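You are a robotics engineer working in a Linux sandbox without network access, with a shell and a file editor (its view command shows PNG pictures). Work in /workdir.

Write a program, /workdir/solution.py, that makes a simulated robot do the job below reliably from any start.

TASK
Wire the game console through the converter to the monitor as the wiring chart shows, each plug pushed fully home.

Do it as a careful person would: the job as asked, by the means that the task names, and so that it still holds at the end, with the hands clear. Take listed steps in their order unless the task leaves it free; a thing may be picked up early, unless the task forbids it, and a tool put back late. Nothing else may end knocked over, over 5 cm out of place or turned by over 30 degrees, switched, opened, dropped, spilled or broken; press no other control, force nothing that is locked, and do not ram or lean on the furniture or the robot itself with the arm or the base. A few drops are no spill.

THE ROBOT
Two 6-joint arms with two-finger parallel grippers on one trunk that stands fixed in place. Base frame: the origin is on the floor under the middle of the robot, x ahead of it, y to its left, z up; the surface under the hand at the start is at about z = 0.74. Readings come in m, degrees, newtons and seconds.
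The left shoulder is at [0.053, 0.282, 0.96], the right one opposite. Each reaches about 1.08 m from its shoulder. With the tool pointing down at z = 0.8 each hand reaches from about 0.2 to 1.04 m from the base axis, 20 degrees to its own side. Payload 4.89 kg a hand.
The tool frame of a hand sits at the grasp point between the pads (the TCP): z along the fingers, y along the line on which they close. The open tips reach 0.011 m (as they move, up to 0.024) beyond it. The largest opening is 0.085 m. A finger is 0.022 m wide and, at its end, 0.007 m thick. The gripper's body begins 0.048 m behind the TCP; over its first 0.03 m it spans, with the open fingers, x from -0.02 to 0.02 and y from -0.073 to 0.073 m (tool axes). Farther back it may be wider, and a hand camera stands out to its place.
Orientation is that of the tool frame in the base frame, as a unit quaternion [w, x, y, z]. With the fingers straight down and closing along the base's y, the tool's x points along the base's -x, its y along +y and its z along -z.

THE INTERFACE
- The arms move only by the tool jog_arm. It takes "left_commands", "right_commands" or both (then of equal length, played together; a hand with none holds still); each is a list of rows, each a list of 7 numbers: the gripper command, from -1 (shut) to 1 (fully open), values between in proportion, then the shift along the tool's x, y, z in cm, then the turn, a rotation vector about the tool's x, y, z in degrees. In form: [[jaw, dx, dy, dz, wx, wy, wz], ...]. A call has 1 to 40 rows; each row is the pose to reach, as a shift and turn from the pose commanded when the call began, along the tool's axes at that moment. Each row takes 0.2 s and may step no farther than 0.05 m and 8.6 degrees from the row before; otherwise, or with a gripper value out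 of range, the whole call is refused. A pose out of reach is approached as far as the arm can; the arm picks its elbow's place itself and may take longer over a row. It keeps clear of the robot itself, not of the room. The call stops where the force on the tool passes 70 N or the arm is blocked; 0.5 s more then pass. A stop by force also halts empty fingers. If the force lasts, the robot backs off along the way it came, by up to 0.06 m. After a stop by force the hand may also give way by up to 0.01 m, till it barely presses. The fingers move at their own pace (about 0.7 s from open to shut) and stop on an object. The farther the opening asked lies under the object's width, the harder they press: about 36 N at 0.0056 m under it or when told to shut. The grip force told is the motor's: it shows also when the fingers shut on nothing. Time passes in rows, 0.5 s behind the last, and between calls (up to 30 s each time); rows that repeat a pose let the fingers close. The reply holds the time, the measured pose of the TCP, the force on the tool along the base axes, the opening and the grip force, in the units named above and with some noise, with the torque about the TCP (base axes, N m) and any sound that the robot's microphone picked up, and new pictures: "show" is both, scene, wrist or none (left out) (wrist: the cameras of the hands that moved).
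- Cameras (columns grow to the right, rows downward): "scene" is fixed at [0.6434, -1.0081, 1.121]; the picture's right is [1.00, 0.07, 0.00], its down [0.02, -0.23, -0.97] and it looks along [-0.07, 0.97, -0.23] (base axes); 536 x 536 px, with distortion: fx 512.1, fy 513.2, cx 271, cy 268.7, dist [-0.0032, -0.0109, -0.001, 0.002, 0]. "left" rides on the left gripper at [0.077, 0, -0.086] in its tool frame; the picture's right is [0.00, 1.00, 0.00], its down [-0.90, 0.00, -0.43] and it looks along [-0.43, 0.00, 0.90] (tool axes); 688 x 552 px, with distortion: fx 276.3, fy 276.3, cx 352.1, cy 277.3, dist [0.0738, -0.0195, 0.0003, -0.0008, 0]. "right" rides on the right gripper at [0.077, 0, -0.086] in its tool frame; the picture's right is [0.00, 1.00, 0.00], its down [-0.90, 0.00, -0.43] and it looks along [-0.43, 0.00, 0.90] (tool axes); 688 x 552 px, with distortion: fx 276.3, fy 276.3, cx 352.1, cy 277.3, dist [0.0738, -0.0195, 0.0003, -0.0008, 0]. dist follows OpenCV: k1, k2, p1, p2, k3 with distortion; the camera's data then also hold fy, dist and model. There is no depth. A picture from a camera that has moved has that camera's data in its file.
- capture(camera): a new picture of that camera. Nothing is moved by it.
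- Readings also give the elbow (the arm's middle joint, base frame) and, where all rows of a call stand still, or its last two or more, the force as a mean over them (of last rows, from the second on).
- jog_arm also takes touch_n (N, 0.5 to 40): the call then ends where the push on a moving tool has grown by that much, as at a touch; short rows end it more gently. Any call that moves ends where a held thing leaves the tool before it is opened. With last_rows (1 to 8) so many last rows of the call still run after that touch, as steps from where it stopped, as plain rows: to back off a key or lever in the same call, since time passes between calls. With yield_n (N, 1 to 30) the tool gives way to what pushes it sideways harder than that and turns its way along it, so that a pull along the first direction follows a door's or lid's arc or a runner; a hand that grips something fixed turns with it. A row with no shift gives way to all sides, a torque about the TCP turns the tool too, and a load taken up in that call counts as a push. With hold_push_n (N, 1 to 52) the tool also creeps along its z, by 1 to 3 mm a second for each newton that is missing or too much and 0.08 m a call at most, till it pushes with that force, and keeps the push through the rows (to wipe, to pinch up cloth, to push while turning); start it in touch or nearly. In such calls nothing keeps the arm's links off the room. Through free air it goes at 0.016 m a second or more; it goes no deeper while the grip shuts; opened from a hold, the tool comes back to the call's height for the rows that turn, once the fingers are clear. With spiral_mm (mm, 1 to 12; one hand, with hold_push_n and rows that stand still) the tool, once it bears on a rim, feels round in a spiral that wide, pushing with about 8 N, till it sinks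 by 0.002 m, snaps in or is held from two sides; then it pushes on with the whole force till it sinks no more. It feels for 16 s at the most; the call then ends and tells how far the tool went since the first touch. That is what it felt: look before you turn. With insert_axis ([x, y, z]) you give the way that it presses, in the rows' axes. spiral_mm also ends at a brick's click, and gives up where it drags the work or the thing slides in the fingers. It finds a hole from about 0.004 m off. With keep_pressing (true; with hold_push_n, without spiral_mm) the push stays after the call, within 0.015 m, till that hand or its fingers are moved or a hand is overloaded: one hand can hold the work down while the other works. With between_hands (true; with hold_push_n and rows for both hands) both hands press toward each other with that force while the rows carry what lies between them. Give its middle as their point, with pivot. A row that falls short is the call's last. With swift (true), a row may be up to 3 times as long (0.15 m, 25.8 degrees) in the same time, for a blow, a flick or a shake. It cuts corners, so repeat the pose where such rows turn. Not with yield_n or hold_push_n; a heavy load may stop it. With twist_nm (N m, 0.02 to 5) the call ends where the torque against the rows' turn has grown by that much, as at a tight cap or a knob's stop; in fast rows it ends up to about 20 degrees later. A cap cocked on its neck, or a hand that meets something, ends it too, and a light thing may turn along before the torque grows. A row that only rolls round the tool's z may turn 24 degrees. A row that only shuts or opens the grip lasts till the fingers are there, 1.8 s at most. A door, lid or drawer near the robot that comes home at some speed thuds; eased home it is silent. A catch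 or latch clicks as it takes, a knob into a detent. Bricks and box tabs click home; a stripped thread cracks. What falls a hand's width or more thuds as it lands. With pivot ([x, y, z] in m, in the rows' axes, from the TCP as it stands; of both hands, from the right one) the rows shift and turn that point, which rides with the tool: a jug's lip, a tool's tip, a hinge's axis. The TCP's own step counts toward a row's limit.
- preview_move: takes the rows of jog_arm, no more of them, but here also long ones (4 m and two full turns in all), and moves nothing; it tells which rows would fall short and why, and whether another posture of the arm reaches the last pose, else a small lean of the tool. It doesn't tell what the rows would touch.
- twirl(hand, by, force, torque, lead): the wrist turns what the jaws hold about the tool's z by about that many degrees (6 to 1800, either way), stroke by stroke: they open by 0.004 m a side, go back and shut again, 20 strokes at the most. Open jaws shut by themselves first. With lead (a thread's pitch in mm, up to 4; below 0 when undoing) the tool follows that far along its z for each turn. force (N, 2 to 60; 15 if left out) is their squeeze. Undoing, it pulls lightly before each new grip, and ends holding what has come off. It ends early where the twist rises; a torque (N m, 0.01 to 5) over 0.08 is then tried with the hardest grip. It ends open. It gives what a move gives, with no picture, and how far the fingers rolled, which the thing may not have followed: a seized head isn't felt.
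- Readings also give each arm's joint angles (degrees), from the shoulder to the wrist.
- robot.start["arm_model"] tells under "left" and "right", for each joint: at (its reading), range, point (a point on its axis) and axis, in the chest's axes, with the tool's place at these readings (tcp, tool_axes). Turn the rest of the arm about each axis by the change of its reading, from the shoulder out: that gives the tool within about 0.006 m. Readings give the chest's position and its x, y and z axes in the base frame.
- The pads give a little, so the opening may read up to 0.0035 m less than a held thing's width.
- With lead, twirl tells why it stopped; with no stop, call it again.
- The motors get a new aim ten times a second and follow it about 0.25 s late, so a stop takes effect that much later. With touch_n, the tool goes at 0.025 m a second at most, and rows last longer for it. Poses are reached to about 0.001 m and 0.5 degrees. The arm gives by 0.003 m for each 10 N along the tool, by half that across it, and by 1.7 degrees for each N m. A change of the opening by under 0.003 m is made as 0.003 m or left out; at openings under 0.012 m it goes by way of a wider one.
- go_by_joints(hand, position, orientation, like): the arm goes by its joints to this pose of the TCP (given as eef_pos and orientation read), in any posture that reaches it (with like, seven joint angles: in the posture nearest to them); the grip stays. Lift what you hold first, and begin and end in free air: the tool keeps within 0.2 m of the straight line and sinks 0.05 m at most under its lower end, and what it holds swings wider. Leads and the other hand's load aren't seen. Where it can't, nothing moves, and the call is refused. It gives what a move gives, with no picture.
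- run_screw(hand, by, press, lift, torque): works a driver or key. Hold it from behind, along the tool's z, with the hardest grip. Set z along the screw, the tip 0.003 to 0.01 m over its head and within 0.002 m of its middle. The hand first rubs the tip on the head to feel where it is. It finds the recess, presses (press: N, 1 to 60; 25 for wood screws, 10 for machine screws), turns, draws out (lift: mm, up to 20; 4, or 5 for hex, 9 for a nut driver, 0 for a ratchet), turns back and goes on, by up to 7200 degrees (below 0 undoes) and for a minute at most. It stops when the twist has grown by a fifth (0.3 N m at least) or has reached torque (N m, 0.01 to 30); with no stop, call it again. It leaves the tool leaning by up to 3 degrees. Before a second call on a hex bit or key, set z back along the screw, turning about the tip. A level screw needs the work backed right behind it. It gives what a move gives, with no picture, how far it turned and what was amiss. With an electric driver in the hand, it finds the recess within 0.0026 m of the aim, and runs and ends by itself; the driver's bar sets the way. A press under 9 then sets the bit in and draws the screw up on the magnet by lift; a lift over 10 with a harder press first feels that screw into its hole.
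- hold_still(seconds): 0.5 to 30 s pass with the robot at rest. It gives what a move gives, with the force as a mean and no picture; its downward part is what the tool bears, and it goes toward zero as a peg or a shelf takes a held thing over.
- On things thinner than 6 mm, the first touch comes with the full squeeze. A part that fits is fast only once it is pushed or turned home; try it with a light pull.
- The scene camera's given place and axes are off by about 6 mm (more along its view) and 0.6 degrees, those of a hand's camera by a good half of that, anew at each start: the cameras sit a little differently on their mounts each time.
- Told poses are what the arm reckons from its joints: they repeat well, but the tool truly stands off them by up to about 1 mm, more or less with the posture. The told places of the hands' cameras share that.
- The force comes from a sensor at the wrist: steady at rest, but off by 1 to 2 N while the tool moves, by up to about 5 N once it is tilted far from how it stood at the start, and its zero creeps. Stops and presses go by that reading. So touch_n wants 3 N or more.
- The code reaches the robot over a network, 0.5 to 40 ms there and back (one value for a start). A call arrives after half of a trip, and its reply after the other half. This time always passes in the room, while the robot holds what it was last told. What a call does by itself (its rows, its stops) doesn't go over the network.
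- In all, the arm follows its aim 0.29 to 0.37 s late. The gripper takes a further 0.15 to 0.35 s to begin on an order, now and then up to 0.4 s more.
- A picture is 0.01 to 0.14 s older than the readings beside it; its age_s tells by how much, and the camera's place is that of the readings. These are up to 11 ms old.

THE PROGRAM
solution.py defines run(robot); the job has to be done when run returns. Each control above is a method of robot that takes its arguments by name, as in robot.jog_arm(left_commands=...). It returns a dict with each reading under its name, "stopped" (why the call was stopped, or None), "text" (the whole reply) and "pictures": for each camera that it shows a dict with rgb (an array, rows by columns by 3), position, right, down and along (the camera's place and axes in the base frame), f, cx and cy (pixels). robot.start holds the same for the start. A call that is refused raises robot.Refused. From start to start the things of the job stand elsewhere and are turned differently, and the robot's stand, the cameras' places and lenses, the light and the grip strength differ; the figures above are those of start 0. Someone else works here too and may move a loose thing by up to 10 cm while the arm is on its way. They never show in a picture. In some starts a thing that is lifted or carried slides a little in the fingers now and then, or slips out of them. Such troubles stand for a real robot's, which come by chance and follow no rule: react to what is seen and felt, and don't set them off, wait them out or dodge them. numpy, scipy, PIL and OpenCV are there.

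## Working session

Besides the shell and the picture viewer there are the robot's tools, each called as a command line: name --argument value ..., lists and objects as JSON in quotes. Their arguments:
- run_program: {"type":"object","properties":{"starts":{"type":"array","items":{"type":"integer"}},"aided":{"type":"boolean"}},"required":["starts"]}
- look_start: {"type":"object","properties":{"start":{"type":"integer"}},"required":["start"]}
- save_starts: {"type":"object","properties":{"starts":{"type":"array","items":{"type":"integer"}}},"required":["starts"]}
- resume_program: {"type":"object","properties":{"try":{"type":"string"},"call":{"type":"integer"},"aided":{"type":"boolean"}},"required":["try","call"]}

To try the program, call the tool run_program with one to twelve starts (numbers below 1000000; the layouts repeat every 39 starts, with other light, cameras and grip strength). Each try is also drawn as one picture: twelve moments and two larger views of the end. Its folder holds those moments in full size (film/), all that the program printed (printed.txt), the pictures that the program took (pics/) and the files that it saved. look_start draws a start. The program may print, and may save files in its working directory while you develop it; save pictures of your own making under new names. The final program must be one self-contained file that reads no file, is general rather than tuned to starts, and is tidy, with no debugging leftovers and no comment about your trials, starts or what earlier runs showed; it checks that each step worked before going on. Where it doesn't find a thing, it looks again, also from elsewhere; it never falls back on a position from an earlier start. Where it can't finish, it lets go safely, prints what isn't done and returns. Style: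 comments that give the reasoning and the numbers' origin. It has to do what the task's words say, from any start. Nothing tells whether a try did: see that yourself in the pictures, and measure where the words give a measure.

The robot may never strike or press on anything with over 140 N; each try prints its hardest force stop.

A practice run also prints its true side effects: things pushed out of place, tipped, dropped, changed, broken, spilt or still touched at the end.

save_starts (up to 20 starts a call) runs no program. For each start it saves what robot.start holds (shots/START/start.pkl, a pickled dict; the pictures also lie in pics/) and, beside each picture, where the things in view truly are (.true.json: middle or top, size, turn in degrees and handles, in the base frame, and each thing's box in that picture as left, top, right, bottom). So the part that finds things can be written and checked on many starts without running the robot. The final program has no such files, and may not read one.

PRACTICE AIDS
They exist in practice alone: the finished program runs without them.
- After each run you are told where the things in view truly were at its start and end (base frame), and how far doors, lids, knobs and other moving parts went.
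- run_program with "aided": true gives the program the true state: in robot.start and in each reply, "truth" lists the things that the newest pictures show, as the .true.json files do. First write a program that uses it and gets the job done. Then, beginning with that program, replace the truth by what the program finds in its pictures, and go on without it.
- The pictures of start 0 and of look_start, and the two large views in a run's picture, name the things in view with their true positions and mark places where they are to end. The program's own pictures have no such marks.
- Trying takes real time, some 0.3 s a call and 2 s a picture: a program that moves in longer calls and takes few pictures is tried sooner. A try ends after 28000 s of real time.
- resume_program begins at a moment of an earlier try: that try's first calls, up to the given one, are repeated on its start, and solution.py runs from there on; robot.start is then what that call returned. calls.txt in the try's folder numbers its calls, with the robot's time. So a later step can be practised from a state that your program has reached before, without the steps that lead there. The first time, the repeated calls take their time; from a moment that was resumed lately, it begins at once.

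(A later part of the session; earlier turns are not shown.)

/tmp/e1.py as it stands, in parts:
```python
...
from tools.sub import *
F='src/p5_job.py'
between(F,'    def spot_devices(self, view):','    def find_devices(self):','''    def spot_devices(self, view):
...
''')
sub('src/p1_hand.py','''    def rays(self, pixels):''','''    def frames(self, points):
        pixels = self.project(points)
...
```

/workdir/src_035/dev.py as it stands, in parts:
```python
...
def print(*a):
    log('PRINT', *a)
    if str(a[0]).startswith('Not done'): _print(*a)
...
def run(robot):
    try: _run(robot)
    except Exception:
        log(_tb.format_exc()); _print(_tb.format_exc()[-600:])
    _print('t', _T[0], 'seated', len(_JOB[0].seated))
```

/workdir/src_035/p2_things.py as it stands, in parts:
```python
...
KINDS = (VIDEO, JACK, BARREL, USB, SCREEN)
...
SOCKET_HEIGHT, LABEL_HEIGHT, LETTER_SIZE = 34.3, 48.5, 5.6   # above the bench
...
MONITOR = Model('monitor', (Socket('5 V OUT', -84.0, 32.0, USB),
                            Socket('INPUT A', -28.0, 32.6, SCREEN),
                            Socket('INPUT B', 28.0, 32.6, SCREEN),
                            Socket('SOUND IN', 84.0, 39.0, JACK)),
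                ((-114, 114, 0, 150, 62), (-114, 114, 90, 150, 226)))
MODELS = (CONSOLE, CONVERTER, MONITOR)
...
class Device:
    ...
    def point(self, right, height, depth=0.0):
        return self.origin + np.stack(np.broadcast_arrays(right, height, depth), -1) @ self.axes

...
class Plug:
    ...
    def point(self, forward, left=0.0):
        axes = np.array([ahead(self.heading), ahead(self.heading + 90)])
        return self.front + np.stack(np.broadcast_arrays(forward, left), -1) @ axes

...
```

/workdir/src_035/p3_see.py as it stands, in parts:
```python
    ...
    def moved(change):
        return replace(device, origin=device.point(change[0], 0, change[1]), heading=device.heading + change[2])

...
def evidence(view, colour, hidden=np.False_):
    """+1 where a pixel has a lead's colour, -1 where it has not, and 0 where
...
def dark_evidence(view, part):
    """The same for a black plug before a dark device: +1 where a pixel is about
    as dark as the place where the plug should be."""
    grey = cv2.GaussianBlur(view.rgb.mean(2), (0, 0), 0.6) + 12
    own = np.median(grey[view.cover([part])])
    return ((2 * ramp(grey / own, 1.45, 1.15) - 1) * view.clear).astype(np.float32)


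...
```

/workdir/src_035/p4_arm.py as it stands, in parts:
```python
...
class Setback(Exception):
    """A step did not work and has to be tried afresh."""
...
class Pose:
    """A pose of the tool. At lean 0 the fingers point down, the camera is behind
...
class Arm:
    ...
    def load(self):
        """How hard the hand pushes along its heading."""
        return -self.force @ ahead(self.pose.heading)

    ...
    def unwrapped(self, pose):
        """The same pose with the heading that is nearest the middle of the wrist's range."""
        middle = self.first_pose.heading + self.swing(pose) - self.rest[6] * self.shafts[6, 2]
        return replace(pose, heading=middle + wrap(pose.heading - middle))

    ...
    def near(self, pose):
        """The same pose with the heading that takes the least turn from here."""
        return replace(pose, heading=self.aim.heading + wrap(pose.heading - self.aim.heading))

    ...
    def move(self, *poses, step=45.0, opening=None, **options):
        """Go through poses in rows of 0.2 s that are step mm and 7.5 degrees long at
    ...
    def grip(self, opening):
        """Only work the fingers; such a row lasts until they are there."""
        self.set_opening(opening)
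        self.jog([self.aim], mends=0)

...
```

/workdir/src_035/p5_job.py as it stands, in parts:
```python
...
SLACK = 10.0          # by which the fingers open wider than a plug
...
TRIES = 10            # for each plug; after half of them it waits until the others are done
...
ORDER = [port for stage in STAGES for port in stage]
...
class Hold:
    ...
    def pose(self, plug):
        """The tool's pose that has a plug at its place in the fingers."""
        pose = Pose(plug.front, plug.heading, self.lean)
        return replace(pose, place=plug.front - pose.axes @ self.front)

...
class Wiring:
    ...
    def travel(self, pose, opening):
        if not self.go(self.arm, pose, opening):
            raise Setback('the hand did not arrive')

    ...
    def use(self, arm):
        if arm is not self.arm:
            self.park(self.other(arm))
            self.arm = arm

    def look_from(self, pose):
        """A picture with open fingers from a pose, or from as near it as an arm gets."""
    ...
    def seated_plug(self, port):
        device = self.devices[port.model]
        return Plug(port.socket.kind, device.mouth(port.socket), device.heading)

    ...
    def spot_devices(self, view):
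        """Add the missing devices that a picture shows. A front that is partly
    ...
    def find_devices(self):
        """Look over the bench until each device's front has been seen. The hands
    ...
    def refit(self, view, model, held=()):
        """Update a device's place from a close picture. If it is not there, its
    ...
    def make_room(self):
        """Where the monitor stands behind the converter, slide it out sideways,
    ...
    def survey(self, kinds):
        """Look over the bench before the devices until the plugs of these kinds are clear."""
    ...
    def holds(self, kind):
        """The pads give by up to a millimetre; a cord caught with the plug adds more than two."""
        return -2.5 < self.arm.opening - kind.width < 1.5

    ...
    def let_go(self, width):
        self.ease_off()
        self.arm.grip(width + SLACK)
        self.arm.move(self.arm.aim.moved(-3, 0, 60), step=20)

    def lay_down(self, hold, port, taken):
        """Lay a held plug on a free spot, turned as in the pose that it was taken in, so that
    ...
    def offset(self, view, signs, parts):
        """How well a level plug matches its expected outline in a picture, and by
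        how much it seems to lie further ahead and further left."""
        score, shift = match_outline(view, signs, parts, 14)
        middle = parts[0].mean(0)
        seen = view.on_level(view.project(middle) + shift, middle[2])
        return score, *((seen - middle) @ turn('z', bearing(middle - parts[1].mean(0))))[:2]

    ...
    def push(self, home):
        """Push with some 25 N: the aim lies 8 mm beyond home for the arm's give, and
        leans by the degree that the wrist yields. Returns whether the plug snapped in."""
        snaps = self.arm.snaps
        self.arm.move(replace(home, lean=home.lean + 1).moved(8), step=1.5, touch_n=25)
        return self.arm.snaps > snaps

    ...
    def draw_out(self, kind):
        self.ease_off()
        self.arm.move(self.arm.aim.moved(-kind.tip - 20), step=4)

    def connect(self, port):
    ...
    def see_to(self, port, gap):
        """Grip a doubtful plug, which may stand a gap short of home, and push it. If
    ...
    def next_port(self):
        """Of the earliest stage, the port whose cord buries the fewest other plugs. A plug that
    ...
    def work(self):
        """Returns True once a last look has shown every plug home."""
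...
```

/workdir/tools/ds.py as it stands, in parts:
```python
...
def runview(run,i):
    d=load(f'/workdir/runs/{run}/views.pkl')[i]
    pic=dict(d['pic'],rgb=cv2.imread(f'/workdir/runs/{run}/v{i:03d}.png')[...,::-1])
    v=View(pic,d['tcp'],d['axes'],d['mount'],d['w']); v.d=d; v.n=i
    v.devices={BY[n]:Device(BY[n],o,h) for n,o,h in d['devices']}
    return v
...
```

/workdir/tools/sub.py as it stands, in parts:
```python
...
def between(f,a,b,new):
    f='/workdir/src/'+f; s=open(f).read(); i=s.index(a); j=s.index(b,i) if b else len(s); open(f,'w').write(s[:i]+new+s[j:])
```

```bash
cd /workdir && sed -i "s#'src/p5_job.py'#'p5_job.py'#; s#'src/p1_hand.py'#'p1_hand.py'#" /tmp/e1.py && cat >> /tmp/e1.py <<'E'
between(F,'    def see_to(self, port, gap):','    # -- the whole','''    def see_to(self, port, gap):
        """Grip a doubtful plug, which may stand a gap short of home, and push it. If
        that did not help the time before, take it out, to be put in afresh."""
        plug, kind = self.seated_plug(port), port.socket.kind
        plan = self.plan(plug, port, margin=-1)
        self.doubts[port] += 1
        if not plan:
            raise Setback('the hand cannot get at a doubtful plug')
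        arm, hold = plan
        self.use(arm)
        # Further back than on the bench, or the pads would meet the front; and lower, as the plug may droop.
        home = arm.unwrapped(hold.pose(plug).moved(-2, 0, -5))
        self.travel(home.moved(-gap, 0, 40), kind.width + 2 * SLACK)
        arm.move(arm.near(home).moved(-gap), step=8, touch_n=6)
        arm.grip(0)
        if not self.holds(kind):
            if arm.opening < kind.width:
                self.seated.remove(port)
        elif self.doubts[port] == 2:
            self.seated.remove(port)
            self.draw_out(kind)
            return self.lay_down(hold, port, home.moved(-110, 0, -SOCKET_HEIGHT))
        else:
            self.push(arm.near(home))
        return self.let_go(kind.width)

    def check(self):
        """Look at each device's sockets and see to the plugs in them that are not home, or not
        known to be. A plug pops as it comes loose; if the pictures do not account for the pops,
        all are pushed. Returns whether all was well."""
        gaps, doubtful = {}, []
        for model in MODELS:
            device = self.devices[model]
            view = self.look_from(Pose(device.point(0, 130, -55), device.heading, 10))
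            if view is None or not self.refit(view, model):
                raise Setback(f'the {model.name} is no longer there')
            for port in (port for port in ORDER if port.model is model):
                kind, parts, known = port.socket.kind, self.seated_plug(port).parts(), port in self.seated
                signs = dark_evidence(view, parts[0]) if kind.colour == 'black' else evidence(view, kind.colour)
                score, forward, left = self.offset(view, signs, parts)
                if score < (0.3 if known else 0.7) or forward < -kind.tip - 2:
                    continue
                gaps[port] = max(-forward, 0)
                # A plug that droops seems to stand up to 2 mm short, so a push counts for more than the picture.
                home = score > 0.6 and (-2.5 if self.doubts[port] else -1.5) < forward < 3 and abs(left) < 2
                if not known or not home and self.doubts[port] < 3:
                    doubtful.append(port)
        gone = self.seated - gaps.keys()
        self.spared = self.seated = set(gaps)
        if sum(arm.pops for arm in self.arms) > len(gone) + len(doubtful):
            doubtful = list(gaps)
        for arm in self.arms:
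            arm.pops = 0
        for port in doubtful:
            self.see_to(port, gaps[port])
        return not doubtful and not gone

''')
between(F,'    def work(self):','def run(robot):','''    def work(self):
        """Returns True once a last look has shown every plug home."""
        others, unsure = 0, False   # setbacks that were not about one plug; whether to check the sockets
        for _ in range(2 * TRIES * len(ORDER)):
            port, self.spared = None, self.seated
            try:
                self.find_devices()
                self.make_room()
                if unsure or len(self.seated) == len(ORDER) or any(arm.pops for arm in self.arms):
                    unsure = False
                    if self.check() and len(self.seated) == len(ORDER):
                        return True
                    continue
                if not any(self.tries.values()):
                    self.survey(KINDS)
                port = self.next_port()
                if port is None:
                    break
                if self.tries[port] >= TRIES / 2:   # the only way to it may lead past other plugs
                    self.spared = set()
                self.tries[port] += 1
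                self.connect(port)
            except Setback as setback:
                print(f'{port or "Setback"}: {setback}')
                unsure = self.tries.get(port, 0) > 1   # a plug that keeps failing may be stuck in its socket
                others += port is None
                if others == TRIES:
                    break
        return False


''')
sub(F,'''            else:
                raise Setback('the hand cannot get beside the monitor')''','''            else:
                self.devices[MONITOR].score = 0.0   # it may have been seen amiss
                raise Setback('the hand cannot get beside the monitor')''')
E
python /tmp/e1.py && ./build.sh src/dev.py && sed -n 1,60p tools/ds.py
```

```text
import sys,glob,pickle,os; sys.path.insert(0,'/workdir')
from sol import *
def load(f): return pickle.load(open(f,'rb'))
def save(f,im): cv2.imwrite(f,np.clip(im,0,255).astype(np.uint8)[...,::-1] if im.ndim==3 else np.clip(im,0,255).astype(np.uint8))
_m={}
def mount(s,n):
    f=f'/workdir/view/mount_{s}_{n}.pkl'
    if not os.path.exists(f):
        g=[load(f'/workdir/shots/{s}/start.pkl')['pictures'][n]]
        if 1<=s<=12: g+=[load(f)['pic'] for f in sorted(glob.glob(f'/workdir/runs/007_start{s}/{n[0].upper()}_*.pkl')) if 'shut' not in f][:2]
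        pickle.dump(calibrate_mount(g),open(f,'wb'))
    return load(f)
def oldview(f,s,n):
    d=load(f); return View(d['pic'],d['p']*1000,d['R'],mount(s,n),d.get('w',.085)*1000)
def tile(ims,cols):
    h=max(i.shape[0] for i in ims); w=max(i.shape[1] for i in ims)
    ims=[np.pad(i if i.ndim==3 else np.dstack([i]*3),((0,h-i.shape[0]),(0,w-i.shape[1]),(0,0))) for i in ims]
    while len(ims)%cols: ims.append(ims[0]*0)
    return np.vstack([np.hstack(ims[i:i+cols]) for i in range(0,len(ims),cols)])
def text(im,t,p=(4,14),c=(255,0,255),sc=.5):
    im=np.ascontiguousarray(np.clip(im,0,255).astype(np.uint8)); cv2.putText(im,str(t),p,0,sc,c,1); return im
BY={m.name:m for m in MODELS}
def runview(run,i):
    d=load(f'/workdir/runs/{run}/views.pkl')[i]
    pic=dict(d['pic'],rgb=cv2.imread(f'/workdir/runs/{run}/v{i:03d}.png')[...,::-1])
    v=View(pic,d['tcp'],d['axes'],d['mount'],d['w']); v.d=d; v.n=i
    v.devices={BY[n]:Device(BY[n],o,h) for n,o,h in d['devices']}
    return v
def wire(im,v,c,col=(255,0,255),k=1):
    for i in range(8):
        for b in (1,2,4):
            if not i&b:
                p=v.project(c[i]+np.linspace(0,1,12)[:,None]*(c[i|b]-c[i]))
                cv2.polylines(im,[np.round(((p+.5)*k-.5)*8).astype(np.int32)],False,col,1,cv2.LINE_AA,3)
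def big(v,k): return np.ascontiguousarray(cv2.resize(v.rgb,None,fx=k,fy=k,interpolation=cv2.INTER_CUBIC).clip(0,255).astype(np.uint8))
```

```bash
cd /workdir && cat > tools/spot.py <<'E'
import sys,glob,os,time; from ds import *
from types import SimpleNamespace as NS
runs=sorted(r for g in sys.argv[1:] for r in glob.glob('/workdir/runs/'+g))
for r in runs:
    run=os.path.basename(r)
    if not os.path.exists(r+'/views.pkl'): continue
    V=load(r+'/views.pkl')
    J=Wiring.__new__(Wiring); J.devices={}; J.seated=set(); out=[]
    for i,d in enumerate(V[:4]):
        if len(J.devices)==3 or d['by']!='look_from': break
        v=runview(run,i); J.arm=NS(pose=Pose(*d['pose'])); J.spot_devices(v); out.append(len(J.devices))
    ref={n:o for n,o,h in V[min(len(V)-1,3)]['devices']}
    print(run[4:],out,[(m.name[:4],round(np.linalg.norm(d.origin-ref[m.name])),round(d.shown,2)) for m,d in J.devices.items() if m.name in ref and (np.linalg.norm(d.origin-ref[m.name])>5 or d.shown<0.85)],flush=True)
E
(python tools/spot.py '035*' '028*' > /tmp/a.txt &  python tools/spot.py '02[1-4]*' > /tmp/b.txt; wait); cat /tmp/a.txt /tmp/b.txt | tr '\n' ';'
```

```text
start105 [3] [('moni', 0, np.float32(0.77))];start108 [3] [('moni', 64, np.float32(1.0))];start112 [2, 3] [];start115 [2, 3] [];start44 [3] [('moni', 91, np.float32(0.59))];start53 [3] [('moni', 121, np.float32(0.75))];start63 [3] [('moni', 42, np.float32(0.65))];start78 [3] [];start118 [3] [('moni', 0, np.float32(0.74))];start119 [2, 3] [];start120 [3] [];start121 [3] [];start123 [2, 3] [];start124 [3] [];start125 [3] [];start126 [3] [];start127 [2, 3] [];start128 [3] [('moni', 0, np.float32(0.72))];start130 [3] [];start151 [2, 3] [('moni', 58, np.float32(1.0))];start11 [3] [];start12 [3] [];start14 [2, 2, 2, 3] [];start20 [3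] [('moni', 79, np.float32(0.71))];start22 [3] [];start30 [3] [('moni', 60, np.float32(1.0))];start34 [2, 3] [];start35 [3] [];start36 [3] [('moni', 0, np.float32(0.77))];start7 [2, 3] [];start12 [3] [];start39 [3] [];start51 [3] [];start66 [2, 3] [];start69 [3] [('moni', 65, np.float32(1.0))];start73 [2, 3] [];start76 [2, 3] [];
```

run_program --starts '[151,125,126,129,132,133,134,135,136,137,138,139]'

```text
start 151: the program ran to its end; ended at 487 s after 197 calls; force stops 0; side effects: none; picture: runs/036_start151/film.png
truly, at the start (base frame, m): video lead middle [0.408, -0.073, 0.742]; video lead plug middle [0.41, -0.213, 0.747], turned -166.0 degrees; video lead plug middle [0.472, -0.198, 0.747], turned -166.0 degrees; sound lead middle [0.262, -0.119, 0.74]; sound lead plug middle [0.253, -0.342, 0.746], turned -177.0 degrees; sound lead plug middle [0.298, -0.34, 0.746], turned -177.0 degrees; power lead middle [0.473, -0.452, 0.742]; power lead plug middle [0.416, -0.348, 0.746], turned 9.0 degrees; power lead plug middle [0.454, -0.321, 0.745], turned 19.0 degrees; screen lead middle [0.462, -0.562, 0.743]; screen lead plug middle [0.412, -0.425, 0.745], turned 12.0 degrees; screen lead plug middle [0.461, -0.424, 0.745], turned 13.0 degrees; rig monitor middle [0.607, -0.611, 0.852], turned -92.0 degrees; game console middle [0.635, -0.16, 0.774], turned -90.0 degrees; light switch rocker middle [0.834, -0.25, 1.193], turned to 7.0 degrees (shut -7.0, open 7.0)
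truly, at the end (base frame, m): video lead middle [0.358, -0.278, 0.753]; video lead plug middle [0.492, -0.326, 0.774], turned -90.0 degrees; video lead plug middle [0.492, -0.216, 0.774], turned -90.0 degrees; sound lead middle [0.341, -0.421, 0.752]; sound lead plug middle [0.519, -0.692, 0.774], turned -92.0 degrees; sound lead plug middle [0.498, -0.152, 0.774], turned -90.0 degrees; power lead middle [0.469, -0.494, 0.754]; power lead plug middle [0.496, -0.382, 0.774], turned 91.0 degrees; power lead plug middle [0.523, -0.524, 0.774], turned -92.0 degrees; screen lead middle [0.422, -0.553, 0.754]; screen lead plug middle [0.496, -0.43, 0.774], turned -90.0 degrees; screen lead plug middle [0.518, -0.636, 0.773], turned -93.0 degrees
truly, parts that move: light switch rocker turns from -7 (shut) to 7 (open) degrees: 7 at the start, 7 to 7 on the way, 7 at the end
t 487.0 seated 8

start 125: the program ran to its end; ended at 367 s after 154 calls; force stops 0; side effects: none; picture: runs/036_start125/film.png
truly, at the start (base frame, m): video lead middle [0.436, 0.191, 0.742]; video lead plug middle [0.44, 0.051, 0.747], turned -165.0 degrees; video lead plug middle [0.502, 0.067, 0.747], turned -165.0 degrees; sound lead middle [0.363, 0.01, 0.742]; sound lead plug middle [0.506, -0.162, 0.746], turned -134.0 degrees; sound lead plug middle [0.537, -0.131, 0.746], turned -135.0 degrees; power lead middle [0.668, -0.142, 0.742]; power lead plug middle [0.56, -0.097, 0.746], turned 74.0 degrees; power lead plug middle [0.573, -0.054, 0.745], turned 74.0 degrees; screen lead middle [0.822, -0.226, 0.742]; screen lead plug middle [0.712, -0.138, 0.745], turned 42.0 degrees; screen lead plug middle [0.744, -0.108, 0.745], turned 42.0 degrees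; light switch rocker middle [0.837, 0.342, 1.193], turned to 7.0 degrees (shut -7.0, open 7.0); game console middle [0.637, 0.276, 0.774], turned -40.0 degrees; door lever middle [0.573, 0.66, 1.021], turned to -0.0 degrees (shut 0.0, open 40.0)
truly, at the end (base frame, m): video lead middle [0.512, 0.008, 0.753]; video lead plug middle [0.649, 0.046, 0.774], turned -45.0 degrees; video lead plug middle [0.586, 0.131, 0.774], turned -40.0 degrees; sound lead middle [0.605, -0.135, 0.751]; sound lead plug middle [0.914, -0.202, 0.774], turned -53.0 degrees; sound lead plug middle [0.542, 0.177, 0.774], turned -41.0 degrees; power lead middle [0.662, -0.108, 0.757]; power lead plug middle [0.691, 0.01, 0.774], turned -45.0 degrees; power lead plug middle [0.81, -0.07, 0.773], turned -53.0 degrees; screen lead middle [0.717, -0.189, 0.752]; screen lead plug middle [0.725, -0.024, 0.774], turned -45.0 degrees; screen lead plug middle [0.878, -0.159, 0.773], turned -53.0 degrees; door lever middle [0.573, 0.66, 1.021], turned to -0.0 degrees (shut 0.0, open 40.0); door middle [0.369, 0.864, 0.999], turned to 0.0 degrees (shut 0.0, open 100.0)
truly, parts that move: light switch rocker turns from -7 (shut) to 7 (open) degrees: 7 at the start, 7 to 7 on the way, 7 at the end; door lever turns from 0 (shut) to 40 (open) degrees: -0 at the start, -0 to -0 on the way, -0 at the end; door turns from 0 (shut) to 100 (open) degrees: 0 at the start, 0 to 0 on the way, 0 at the end
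t 367.3 seated 8

start 126: the program ran to its end; ended at 394 s after 170 calls; force stops 0; side effects: none; picture: runs/036_start126/film.png
truly, at the start (base frame, m): video lead middle [0.429, 0.188, 0.742]; video lead plug middle [0.506, 0.071, 0.747], turned -134.0 degrees; video lead plug middle [0.55, 0.117, 0.747], turned -134.0 degrees; sound lead middle [0.433, -0.057, 0.742]; sound lead plug middle [0.587, -0.219, 0.746], turned -131.0 degrees; sound lead plug middle [0.612, -0.19, 0.746], turned -133.0 degrees; power lead middle [0.644, -0.215, 0.742]; power lead plug middle [0.564, -0.117, 0.746], turned 27.0 degrees; power lead plug middle [0.601, -0.096, 0.745], turned 30.0 degrees; screen lead middle [0.805, -0.22, 0.742]; screen lead plug middle [0.71, -0.116, 0.745], turned 34.0 degrees; screen lead plug middle [0.746, -0.092, 0.745], turned 34.0 degrees; game console middle [0.636, 0.269, 0.774], turned -45.0 degrees; light switch rocker middle [0.837, 0.342, 1.193], turned to 7.0 degrees (shut -7.0, open 7.0); door lever middle [0.573, 0.66, 1.021], turned to -0.0 degrees (shut 0.0, open 40.0)
truly, at the end (base frame, m): video lead middle [0.588, -0.031, 0.755]; video lead plug middle [0.649, 0.046, 0.774], turned -45.0 degrees; video lead plug middle [0.576, 0.127, 0.774], turned -45.0 degrees; sound lead middle [0.613, -0.126, 0.75]; sound lead plug middle [0.924, -0.198, 0.774], turned -49.0 degrees; sound lead plug middle [0.535, 0.177, 0.774], turned -44.0 degrees; power lead middle [0.676, -0.1, 0.762]; power lead plug middle [0.691, 0.01, 0.774], turned -45.0 degrees; power lead plug middle [0.81, -0.074, 0.774], turned -48.0 degrees; screen lead middle [0.72, -0.188, 0.753]; screen lead plug middle [0.725, -0.024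, 0.774], turned -45.0 degrees; screen lead plug middle [0.885, -0.158, 0.774], turned -48.0 degrees; door lever middle [0.573, 0.66, 1.021], turned to -0.0 degrees (shut 0.0, open 40.0); door middle [0.369, 0.864, 0.999], turned to 0.0 degrees (shut 0.0, open 100.0)
truly, parts that move: light switch rocker turns from -7 (shut) to 7 (open) degrees: 7 at the start, 7 to 7 on the way, 7 at the end; door lever turns from 0 (shut) to 40 (open) degrees: -0 at the start, -0 to -0 on the way, -0 at the end; door turns from 0 (shut) to 100 (open) degrees: 0 at the start, 0 to 0 on the way, 0 at the end
t 394.2 seated 8

start 129: the program ran to its end; ended at 473 s after 184 calls; force stops 0; side effects: none; picture: runs/036_start129/film.png
truly, at the start (base frame, m): video lead middle [0.413, 0.009, 0.743]; video lead plug middle [0.538, -0.054, 0.747], turned -104.0 degrees; video lead plug middle [0.553, 0.008, 0.747], turned -104.0 degrees; sound lead middle [0.409, -0.168, 0.73]; sound lead plug middle [0.585, -0.304, 0.746], turned -110.0 degrees; sound lead plug middle [0.607, -0.266, 0.746], turned -113.0 degrees; power lead middle [0.681, -0.196, 0.742]; power lead plug middle [0.561, -0.157, 0.746], turned 62.0 degrees; power lead plug middle [0.582, -0.118, 0.745], turned 62.0 degrees; screen lead middle [0.783, -0.171, 0.742]; screen lead plug middle [0.655, -0.109, 0.745], turned 55.0 degrees; screen lead plug middle [0.681, -0.073, 0.745], turned 55.0 degrees; game console middle [0.625, 0.197, 0.774], turned -43.0 degrees
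truly, at the end (base frame, m): video lead middle [0.51, -0.075, 0.752]; video lead plug middle [0.649, -0.024, 0.774], turned -45.0 degrees; video lead plug middle [0.568, 0.054, 0.774], turned -43.0 degrees; sound lead middle [0.602, -0.206, 0.751]; sound lead plug middle [0.909, -0.274, 0.774], turned -43.0 degrees; sound lead plug middle [0.526, 0.103, 0.774], turned -43.0 degrees; power lead middle [0.656, -0.194, 0.756]; power lead plug middle [0.691, -0.061, 0.774], turned -45.0 degrees; power lead plug middle [0.79, -0.157, 0.774], turned -45.0 degrees; screen lead middle [0.792, -0.226, 0.754]; screen lead plug middle [0.868, -0.236, 0.774], turned -46.0 degrees; screen lead plug middle [0.725, -0.095, 0.774], turned -45.0 degrees; door middle [0.369, 0.793, 0.999], turned to 0.0 degrees (shut 0.0, open 100.0)
truly, parts that move: door turns from 0 (shut) to 100 (open) degrees: 0 at the start, 0 to 0 on the way, 0 at the end; door lever turns from 0 (shut) to 40 (open) degrees: -0 at the start, -0 to -0 on the way, -0 at the end
t 473.3 seated 8

start 132: the program ran to its end; ended at 490 s after 206 calls; force stops 0; side effects: none; picture: runs/036_start132/film.png
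truly, at the start (base frame, m): video lead middle [0.44, 0.146, 0.743]; video lead plug middle [0.501, 0.02, 0.747], turned -141.0 degrees; video lead plug middle [0.551, 0.06, 0.747], turned -141.0 degrees; sound lead middle [0.452, -0.024, 0.742]; sound lead plug middle [0.613, -0.18, 0.746], turned -128.0 degrees; sound lead plug middle [0.64, -0.145, 0.746], turned -128.0 degrees; power lead middle [0.642, -0.115, 0.743]; power lead plug middle [0.532, -0.078, 0.746], turned 79.0 degrees; power lead plug middle [0.541, -0.034, 0.745], turned 79.0 degrees; screen lead middle [0.759, -0.146, 0.742]; screen lead plug middle [0.645, -0.062, 0.745], turned 44.0 degrees; screen lead plug middle [0.677, -0.031, 0.745], turned 44.0 degrees; light switch rocker middle [0.837, 0.342, 1.193], turned to 7.0 degrees (shut -7.0, open 7.0); game console middle [0.659, 0.28, 0.774], turned -46.0 degrees; rig monitor middle [0.906, -0.091, 0.852], turned -42.0 degrees
truly, at the end (base frame, m): video lead middle [0.514, 0.017, 0.752]; video lead plug middle [0.649, 0.046, 0.774], turned -45.0 degrees; video lead plug middle [0.594, 0.14, 0.774], turned -46.0 degrees; sound lead middle [0.612, -0.121, 0.752]; sound lead plug middle [0.912, -0.211, 0.774], turned -42.0 degrees; sound lead plug middle [0.555, 0.191, 0.774], turned -46.0 degrees; power lead middle [0.649, -0.12, 0.755]; power lead plug middle [0.691, 0.01, 0.774], turned -44.0 degrees; power lead plug middle [0.785, -0.101, 0.774], turned -42.0 degrees; screen lead middle [0.709, -0.194, 0.751]; screen lead plug middle [0.725, -0.025, 0.773], turned -45.0 degrees; screen lead plug middle [0.869, -0.176, 0.774], turned -42.0 degrees; door lever middle [0.573, 0.66, 1.021], turned to -0.0 degrees (shut 0.0, open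 40.0); door middle [0.369, 0.864, 0.999], turned to 0.0 degrees (shut 0.0, open 100.0)
truly, parts that move: light switch rocker turns from -7 (shut) to 7 (open) degrees: 7 at the start, 7 to 7 on the way, 7 at the end; door turns from 0 (shut) to 100 (open) degrees: 0 at the start, 0 to 0 on the way, 0 at the end; door lever turns from 0 (shut) to 40 (open) degrees: -0 at the start, -0 to -0 on the way, -0 at the end
t 490.0 seated 8

start 133: the program ran to its end; ended at 415 s after 173 calls; force stops 0; side effects: none; picture: runs/036_start133/film.png
truly, at the start (base frame, m): video lead middle [0.386, 0.02, 0.744]; video lead plug middle [0.506, -0.047, 0.747], turned -110.0 degrees; video lead plug middle [0.528, 0.013, 0.747], turned -106.0 degrees; sound lead middle [0.362, -0.051, 0.737]; sound lead plug middle [0.534, -0.202, 0.746], turned -125.0 degrees; sound lead plug middle [0.553, -0.156, 0.746], turned -119.0 degrees; power lead middle [0.733, -0.123, 0.742]; power lead plug middle [0.624, -0.06, 0.746], turned 50.0 degrees; power lead plug middle [0.652, -0.026, 0.745], turned 50.0 degrees; screen lead middle [0.857, -0.156, 0.743]; screen lead plug middle [0.726, -0.114, 0.745], turned 72.0 degrees; screen lead plug middle [0.74, -0.072, 0.745], turned 72.0 degrees; game console middle [0.621, 0.259, 0.774], turned -42.0 degrees; light switch rocker middle [0.837, 0.342, 1.193], turned to 7.0 degrees (shut -7.0, open 7.0); door lever middle [0.573, 0.66, 1.021], turned to -0.0 degrees (shut 0.0, open 40.0)
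truly, at the end (base frame, m): video lead middle [0.509, -0.009, 0.754]; video lead plug middle [0.649, 0.046, 0.774], turned -45.0 degrees; video lead plug middle [0.567, 0.114, 0.774], turned -42.0 degrees; sound lead middle [0.613, -0.122, 0.752]; sound lead plug middle [0.941, -0.189, 0.774], turned -40.0 degrees; sound lead plug middle [0.524, 0.161, 0.774], turned -42.0 degrees; power lead middle [0.674, -0.127, 0.755]; power lead plug middle [0.691, 0.01, 0.774], turned -44.0 degrees; power lead plug middle [0.81, -0.084, 0.774], turned -39.0 degrees; screen lead middle [0.744, -0.175, 0.758]; screen lead plug middle [0.897, -0.155, 0.774], turned -39.0 degrees; screen lead plug middle [0.725, -0.024, 0.774], turned -45.0 degrees; door lever middle [0.573, 0.66, 1.021], turned to -0.0 degrees (shut 0.0, open 40.0); door middle [0.369, 0.864, 0.999], turned to 0.0 degrees (shut 0.0, open 100.0)
truly, parts that move: light switch rocker turns from -7 (shut) to 7 (open) degrees: 7 at the start, 7 to 7 on the way, 7 at the end; door lever turns from 0 (shut) to 40 (open) degrees: -0 at the start, -0 to -0 on the way, -0 at the end; door turns from 0 (shut) to 100 (open) degrees: 0 at the start, 0 to 0 on the way, 0 at the end
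t 414.9 seated 8

start 134: the program ran to its end; ended at 476 s after 194 calls; force stops 0; side effects: none; picture: runs/036_start134/film.png
truly, at the start (base frame, m): video lead middle [0.4, 0.116, 0.741]; video lead plug middle [0.468, -0.006, 0.747], turned -138.0 degrees; video lead plug middle [0.515, 0.037, 0.747], turned -138.0 degrees; sound lead middle [0.39, -0.053, 0.742]; sound lead plug middle [0.521, -0.234, 0.746], turned -138.0 degrees; sound lead plug middle [0.554, -0.205, 0.746], turned -138.0 degrees; power lead middle [0.683, -0.187, 0.742]; power lead plug middle [0.6, -0.09, 0.746], turned 33.0 degrees; power lead plug middle [0.639, -0.069, 0.745], turned 33.0 degrees; screen lead middle [0.798, -0.305, 0.742]; screen lead plug middle [0.757, -0.169, 0.745], turned 17.0 degrees; screen lead plug middle [0.779, -0.169, 0.745], turned 12.0 degrees; light switch rocker middle [0.837, 0.271, 1.193], turned to 7.0 degrees (shut -7.0, open 7.0); game console middle [0.618, 0.198, 0.774], turned -42.0 degrees; door lever middle [0.573, 0.589, 1.021], turned to -0.0 degrees (shut 0.0, open 40.0)
truly, at the end (base frame, m): video lead middle [0.509, -0.076, 0.752]; video lead plug middle [0.649, -0.025, 0.774], turned -45.0 degrees; video lead plug middle [0.565, 0.053, 0.774], turned -42.0 degrees; sound lead middle [0.602, -0.183, 0.751]; sound lead plug middle [0.926, -0.254, 0.774], turned -55.0 degrees; sound lead plug middle [0.521, 0.1, 0.774], turned -41.0 degrees; power lead middle [0.689, -0.183, 0.756]; power lead plug middle [0.691, -0.061, 0.774], turned -45.0 degrees; power lead plug middle [0.828, -0.118, 0.774], turned -55.0 degrees; screen lead middle [0.724, -0.251, 0.754]; screen lead plug middle [0.725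, -0.095, 0.774], turned -45.0 degrees; screen lead plug middle [0.892, -0.21, 0.774], turned -55.0 degrees; door lever middle [0.573, 0.589, 1.021], turned to -0.0 degrees (shut 0.0, open 40.0); door middle [0.369, 0.793, 0.999], turned to 0.0 degrees (shut 0.0, open 100.0)
truly, parts that move: light switch rocker turns from -7 (shut) to 7 (open) degrees: 7 at the start, 7 to 7 on the way, 7 at the end; door lever turns from 0 (shut) to 40 (open) degrees: -0 at the start, -0 to -0 on the way, -0 at the end; door turns from 0 (shut) to 100 (open) degrees: 0 at the start, 0 to 0 on the way, 0 at the end
t 475.9 seated 8

start 135: the program ran to its end; ended at 367 s after 147 calls; force stops 0; side effects: none; picture: runs/036_start135/film.png
truly, at the start (base frame, m): video lead middle [0.428, 0.074, 0.743]; video lead plug middle [0.533, -0.02, 0.747], turned -119.0 degrees; video lead plug middle [0.563, 0.036, 0.747], turned -119.0 degrees; sound lead middle [0.433, -0.044, 0.742]; sound lead plug middle [0.559, -0.217, 0.746], turned -155.0 degrees; sound lead plug middle [0.599, -0.198, 0.746], turned -155.0 degrees; power lead middle [0.681, -0.174, 0.742]; power lead plug middle [0.568, -0.118, 0.746], turned 54.0 degrees; power lead plug middle [0.594, -0.083, 0.745], turned 54.0 degrees; screen lead middle [0.791, -0.124, 0.742]; screen lead plug middle [0.668, -0.062, 0.745], turned 62.0 degrees; screen lead plug middle [0.689, -0.023, 0.745], turned 62.0 degrees; light switch rocker middle [0.837, 0.342, 1.193], turned to 7.0 degrees (shut -7.0, open 7.0); game console middle [0.633, 0.265, 0.774], turned -45.0 degrees
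truly, at the end (base frame, m): video lead middle [0.509, -0.002, 0.752]; video lead plug middle [0.649, 0.046, 0.774], turned -45.0 degrees; video lead plug middle [0.571, 0.124, 0.774], turned -45.0 degrees; sound lead middle [0.606, -0.14, 0.751]; sound lead plug middle [0.904, -0.216, 0.774], turned -45.0 degrees; sound lead plug middle [0.53, 0.174, 0.774], turned -45.0 degrees; power lead middle [0.649, -0.127, 0.756]; power lead plug middle [0.691, 0.01, 0.774], turned -45.0 degrees; power lead plug middle [0.781, -0.101, 0.774], turned -44.0 degrees; screen lead middle [0.798, -0.148, 0.751]; screen lead plug middle [0.725, -0.024, 0.774], turned -45.0 degrees; screen lead plug middle [0.862, -0.179, 0.774], turned -44.0 degrees; door lever middle [0.573, 0.66, 1.021], turned to -0.0 degrees (shut 0.0, open 40.0); door middle [0.369, 0.864, 0.999], turned to 0.0 degrees (shut 0.0, open 100.0)
truly, parts that move: light switch rocker turns from -7 (shut) to 7 (open) degrees: 7 at the start, 7 to 7 on the way, 7 at the end; door lever turns from 0 (shut) to 40 (open) degrees: -0 at the start, -0 to -0 on the way, -0 at the end; door turns from 0 (shut) to 100 (open) degrees: 0 at the start, 0 to 0 on the way, 0 at the end
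t 367.4 seated 8

start 136: the program ran to its end; ended at 367 s after 154 calls; force stops 0; side effects: none; picture: runs/036_start136/film.png
truly, at the start (base frame, m): video lead middle [0.473, 0.122, 0.743]; video lead plug middle [0.534, -0.004, 0.747], turned -141.0 degrees; video lead plug middle [0.583, 0.036, 0.747], turned -141.0 degrees; sound lead middle [0.473, -0.012, 0.742]; sound lead plug middle [0.599, -0.185, 0.746], turned -156.0 degrees; sound lead plug middle [0.639, -0.167, 0.746], turned -156.0 degrees; power lead middle [0.669, -0.168, 0.743]; power lead plug middle [0.583, -0.076, 0.746], turned 32.0 degrees; power lead plug middle [0.621, -0.052, 0.745], turned 32.0 degrees; screen lead middle [0.788, -0.199, 0.742]; screen lead plug middle [0.744, -0.064, 0.745], turned 9.0 degrees; screen lead plug middle [0.788, -0.058, 0.745], turned 9.0 degrees; light switch rocker middle [0.872, 0.377, 1.193], turned to 7.0 degrees (shut -7.0, open 7.0); game console middle [0.654, 0.287, 0.774], turned -42.0 degrees; door lever middle [0.609, 0.695, 1.021], turned to -0.0 degrees (shut 0.0, open 40.0)
truly, at the end (base frame, m): video lead middle [0.544, 0.022, 0.752]; video lead plug middle [0.684, 0.082, 0.774], turned -45.0 degrees; video lead plug middle [0.6, 0.143, 0.774], turned -42.0 degrees; sound lead middle [0.683, -0.082, 0.753]; sound lead plug middle [0.955, -0.17, 0.774], turned -48.0 degrees; sound lead plug middle [0.557, 0.19, 0.774], turned -42.0 degrees; power lead middle [0.706, -0.092, 0.757]; power lead plug middle [0.727, 0.045, 0.774], turned -45.0 degrees; power lead plug middle [0.84, -0.048, 0.774], turned -48.0 degrees; screen lead middle [0.744, -0.149, 0.753]; screen lead plug middle [0.761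, 0.011, 0.774], turned -45.0 degrees; screen lead plug middle [0.915, -0.131, 0.774], turned -48.0 degrees; door middle [0.404, 0.899, 0.999], turned to 0.0 degrees (shut 0.0, open 100.0); door lever middle [0.609, 0.695, 1.021], turned to -0.0 degrees (shut 0.0, open 40.0)
truly, parts that move: light switch rocker turns from -7 (shut) to 7 (open) degrees: 7 at the start, 7 to 7 on the way, 7 at the end; door lever turns from 0 (shut) to 40 (open) degrees: -0 at the start, -0 to -0 on the way, -0 at the end; door turns from 0 (shut) to 100 (open) degrees: 0 at the start, 0 to 0 on the way, 0 at the end
t 367.4 seated 8

start 137: the program ran to its end; ended at 493 s after 210 calls; force stops 0; side effects: none; picture: runs/036_start137/film.png
truly, at the start (base frame, m): video lead middle [0.475, 0.086, 0.743]; video lead plug middle [0.548, -0.033, 0.747], turned -135.0 degrees; video lead plug middle [0.594, 0.012, 0.747], turned -135.0 degrees; sound lead middle [0.338, 0.031, 0.74]; sound lead plug middle [0.475, -0.145, 0.746], turned -136.0 degrees; sound lead plug middle [0.507, -0.115, 0.746], turned -136.0 degrees; power lead middle [0.673, -0.193, 0.742]; power lead plug middle [0.567, -0.124, 0.746], turned 47.0 degrees; power lead plug middle [0.598, -0.092, 0.745], turned 47.0 degrees; screen lead middle [0.847, -0.165, 0.742]; screen lead plug middle [0.72, -0.102, 0.745], turned 55.0 degrees; screen lead plug middle [0.746, -0.066, 0.745], turned 55.0 degrees; light switch rocker middle [0.837, 0.342, 1.193], turned to 7.0 degrees (shut -7.0, open 7.0); game console middle [0.667, 0.293, 0.774], turned -45.0 degrees; rig monitor middle [0.936, 0.088, 0.852], turned -41.0 degrees; door lever middle [0.573, 0.66, 1.021], turned to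 -0.0 degrees (shut 0.0, open 40.0)
truly, at the end (base frame, m): video lead middle [0.519, 0.022, 0.753]; video lead plug middle [0.649, 0.046, 0.774], turned -45.0 degrees; video lead plug middle [0.604, 0.152, 0.773], turned -45.0 degrees; sound lead middle [0.696, -0.06, 0.758]; sound lead plug middle [1.001, -0.088, 0.774], turned -41.0 degrees; sound lead plug middle [0.564, 0.202, 0.774], turned -45.0 degrees; power lead middle [0.739, -0.086, 0.757]; power lead plug middle [0.691, 0.01, 0.774], turned -45.0 degrees; power lead plug middle [0.872, 0.02, 0.774], turned -41.0 degrees; screen lead middle [0.797, -0.15, 0.752]; screen lead plug middle [0.725, -0.024, 0.774], turned -45.0 degrees; screen lead plug middle [0.957, -0.053, 0.774], turned -41.0 degrees; door lever middle [0.573, 0.66, 1.021], turned to -0.0 degrees (shut 0.0, open 40.0); door middle [0.369, 0.864, 0.999], turned to 0.0 degrees (shut 0.0, open 100.0)
truly, parts that move: light switch rocker turns from -7 (shut) to 7 (open) degrees: 7 at the start, 7 to 7 on the way, 7 at the end; door lever turns from 0 (shut) to 40 (open) degrees: -0 at the start, -0 to -0 on the way, -0 at the end; door turns from 0 (shut) to 100 (open) degrees: 0 at the start, 0 to 0 on the way, 0 at the end
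t 493.3 seated 8

start 138: the program ran to its end; ended at 397 s after 174 calls; force stops 0; side effects: none; picture: runs/036_start138/film.png
truly, at the start (base frame, m): video lead middle [0.418, 0.098, 0.745]; video lead plug middle [0.535, 0.019, 0.747], turned -113.0 degrees; video lead plug middle [0.558, 0.086, 0.747], turned -107.0 degrees; sound lead middle [0.445, 0.015, 0.743]; sound lead plug middle [0.553, -0.182, 0.746], turned -145.0 degrees; sound lead plug middle [0.588, -0.155, 0.746], turned -146.0 degrees; power lead middle [0.604, -0.161, 0.744]; power lead plug middle [0.489, -0.108, 0.746], turned 56.0 degrees; power lead plug middle [0.513, -0.073, 0.746], turned 60.0 degrees; screen lead middle [0.691, -0.195, 0.743]; screen lead plug middle [0.64, -0.066, 0.746], turned 10.0 degrees; screen lead plug middle [0.68, -0.052, 0.745], turned 13.0 degrees; light switch rocker middle [0.802, 0.377, 1.193], turned to 7.0 degrees (shut -7.0, open 7.0); game console middle [0.621, 0.32, 0.774], turned -46.0 degrees; rig monitor middle [0.908, -0.036, 0.852], turned -52.0 degrees; door lever middle [0.538, 0.695, 1.021], turned to -0.0 degrees (shut 0.0, open 40.0)
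truly, at the end (base frame, m): video lead middle [0.471, 0.083, 0.752]; video lead plug middle [0.613, 0.082, 0.774], turned -45.0 degrees; video lead plug middle [0.556, 0.18, 0.774], turned -46.0 degrees; sound lead middle [0.6, 0.008, 0.752]; sound lead plug middle [0.892, -0.155, 0.774], turned -53.0 degrees; sound lead plug middle [0.516, 0.231, 0.774], turned -45.0 degrees; power lead middle [0.658, -0.087, 0.758]; power lead plug middle [0.656, 0.045, 0.774], turned -45.0 degrees; power lead plug middle [0.788, -0.024, 0.774], turned -52.0 degrees; screen lead middle [0.699, -0.14, 0.752]; screen lead plug middle [0.69, 0.011, 0.774], turned -45.0 degrees; screen lead plug middle [0.856, -0.112, 0.774], turned -52.0 degrees; door lever middle [0.538, 0.695, 1.021], turned to -0.0 degrees (shut 0.0, open 40.0); door middle [0.334, 0.899, 0.999], turned to 0.0 degrees (shut 0.0, open 100.0)
truly, parts that move: light switch rocker turns from -7 (shut) to 7 (open) degrees: 7 at the start, 7 to 7 on the way, 7 at the end; door lever turns from 0 (shut) to 40 (open) degrees: -0 at the start, -0 to -0 on the way, -0 at the end; door turns from 0 (shut) to 100 (open) degrees: 0 at the start, 0 to 0 on the way, 0 at the end
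t 396.5 seated 8

start 139: the program ran to its end; ended at 583 s after 266 calls; force stops 0; side effects: none; picture: runs/036_start139/film.png
truly, at the start (base frame, m): video lead middle [0.411, 0.131, 0.743]; video lead plug middle [0.526, 0.051, 0.747], turned -112.0 degrees; video lead plug middle [0.549, 0.11, 0.747], turned -112.0 degrees; sound lead middle [0.434, -0.035, 0.744]; sound lead plug middle [0.593, -0.178, 0.746], turned -145.0 degrees; sound lead plug middle [0.631, -0.143, 0.746], turned -139.0 degrees; power lead middle [0.569, -0.168, 0.742]; power lead plug middle [0.472, -0.087, 0.746], turned 40.0 degrees; power lead plug middle [0.506, -0.059, 0.745], turned 40.0 degrees; screen lead middle [0.728, -0.17, 0.742]; screen lead plug middle [0.653, -0.05, 0.745], turned 23.0 degrees; screen lead plug middle [0.693, -0.033, 0.745], turned 23.0 degrees; light switch rocker middle [0.837, 0.342, 1.193], turned to 7.0 degrees (shut -7.0, open 7.0); game console middle [0.658, 0.269, 0.774], turned -55.0 degrees; door lever middle [0.573, 0.66, 1.021], turned to -0.0 degrees (shut 0.0, open 40.0)
truly, at the end (base frame, m): video lead middle [0.608, -0.008, 0.766]; video lead plug middle [0.649, 0.046, 0.774], turned -45.0 degrees; video lead plug middle [0.572, 0.141, 0.774], turned -55.0 degrees; sound lead middle [0.637, -0.12, 0.753]; sound lead plug middle [0.909, -0.199, 0.774], turned -48.0 degrees; sound lead plug middle [0.541, 0.197, 0.774], turned -55.0 degrees; power lead middle [0.667, -0.121, 0.764]; power lead plug middle [0.691, 0.01, 0.774], turned -43.0 degrees; power lead plug middle [0.795, -0.076, 0.774], turned -48.0 degrees; screen lead middle [0.691, -0.166, 0.76]; screen lead plug middle [0.725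, -0.024, 0.774], turned -45.0 degrees; screen lead plug middle [0.87, -0.159, 0.774], turned -48.0 degrees; door lever middle [0.573, 0.66, 1.021], turned to -0.0 degrees (shut 0.0, open 40.0); door middle [0.369, 0.864, 0.999], turned to 0.0 degrees (shut 0.0, open 100.0)
truly, parts that move: light switch rocker turns from -7 (shut) to 7 (open) degrees: 7 at the start, 7 to 7 on the way, 7 at the end; door lever turns from 0 (shut) to 40 (open) degrees: -0 at the start, -0 to -0 on the way, -0 at the end; door turns from 0 (shut) to 100 (open) degrees: 0 at the start, 0 to 0 on the way, 0 at the end
t 582.9 seated 8
```

```bash
cd /workdir && ./sm '036*' | sed -E 's/\|[a-z]{4}\.[A-Z0-9]+ //g' | cut -c1-520
```

```text
125(8):  |35 cons.SOUND v6 c144 FETCH v7 |89 conv.SCREE v13 c28 FETCH v14 |128 conv.5VIN v18 checkT
126(9):  |52 cons.SOUND v9 v10 c33 FETCH v11 c15 |92 conv.5VIN v15 c14 FETCH v16 |131 moni.5VOUT v21 c133 FETCH v22 checkT
129(12):  |67 moni.INPUT v11 FETCH v12 v13 |95 conv.SCREE v15 v16 c96 FETCH v17 c89 FETCH v18 c87 FETCH v19 c34 |156 conv.5VIN v23 v24 checkT
132(15):  |22 cons.SOUND v5 c40 FETCH v6 |46 cons.VIDEO v8 thud@54! [plug slipped in fingers] |73 conv.VIDEO v12 c329 FETCH v13 |114 moni.5VOUT v18 c74 FETCH v19 |138 conv.SCREE v21 v22 v23 [its plug is not in sight] |144 conv.5VIN v24 c91 FETCH v25 |169 conv.SCREE v28 c277 FETCH v29 checkT
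133(16):  |67 moni.INPUT v12 c16 FETCH v13 v14 c34 FETCH v15 |136 conv.SCREE v23 c68 FETCH v24 checkT
134(17):  |17 moni.SOUND v8 [plug slipped in fingers] |121 moni.INPUT v30 c370 FETCH v31 |159 conv.SCREE v33 c105 FETCH v34 checkT
135(18):  |65 moni.INPUT v10 FETCH v11 |121 conv.5VIN v17 checkT
136(19):  |20 cons.SOUND v4 c35 FETCH v5 |59 conv.VIDEO v9 c196 FETCH v10 |128 conv.5VIN v18 checkT
137(20):  |11 moni.SOUND v3 SHORT@25! |41 conv.VIDEO v7 c64 FETCH v8 |65 cons.SOUND v10 c173 FETCH v11 c56 FETCH v12 c106 FETCH v13 v14 |108 moni.INPUT v16 FETCH v17 |132 moni.5VOUT v20 c264 FETCH v21 |158 conv.5VIN v23 v24 c102 FETCH v25 |184 conv.SCREE v27 checkT
138(21):  |5 moni.SOUND v2 c21 FETCH v3 |61 cons.SOUND v10 c25 FETCH v11 |85 moni.INPUT v13 c78 FETCH v14 |109 conv.SCREE v16 c29 FETCH v17 |148 conv.5VIN v21 checkT
139(22):  |5 moni.SOUND v2 c50 FETCH v3 |93 moni.5VOUT v15 c105 FETCH v16 |117 conv.SCREE v18 v19 c542 FETCH v20 pop@143! nosnap 156SEE( converter SCREEN OUT 0.18)  checkF |156 conv.VIDEO v26 c242 FETCH v27 c74 FETCH v28 c109 FETCH pop@182! v29 v30 c48 checkF |207 cons.VIDEO v35 c300 FETCH v36 |231 conv.5VIN v38 c110 FETCH v39 checkT
151(34):  |7 moni.SOUND v3 FETCH v4 |74 cons.VIDEO v12 FETCH v13 v14 FETCH v15 |109 moni.INPUT v18 FETCH v19 |137 conv.SCREE v21 c21 FETCH v22 |160 conv.5VIN v24 [plug slipped in fingers] |170 conv.5VIN v26 checkT
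```

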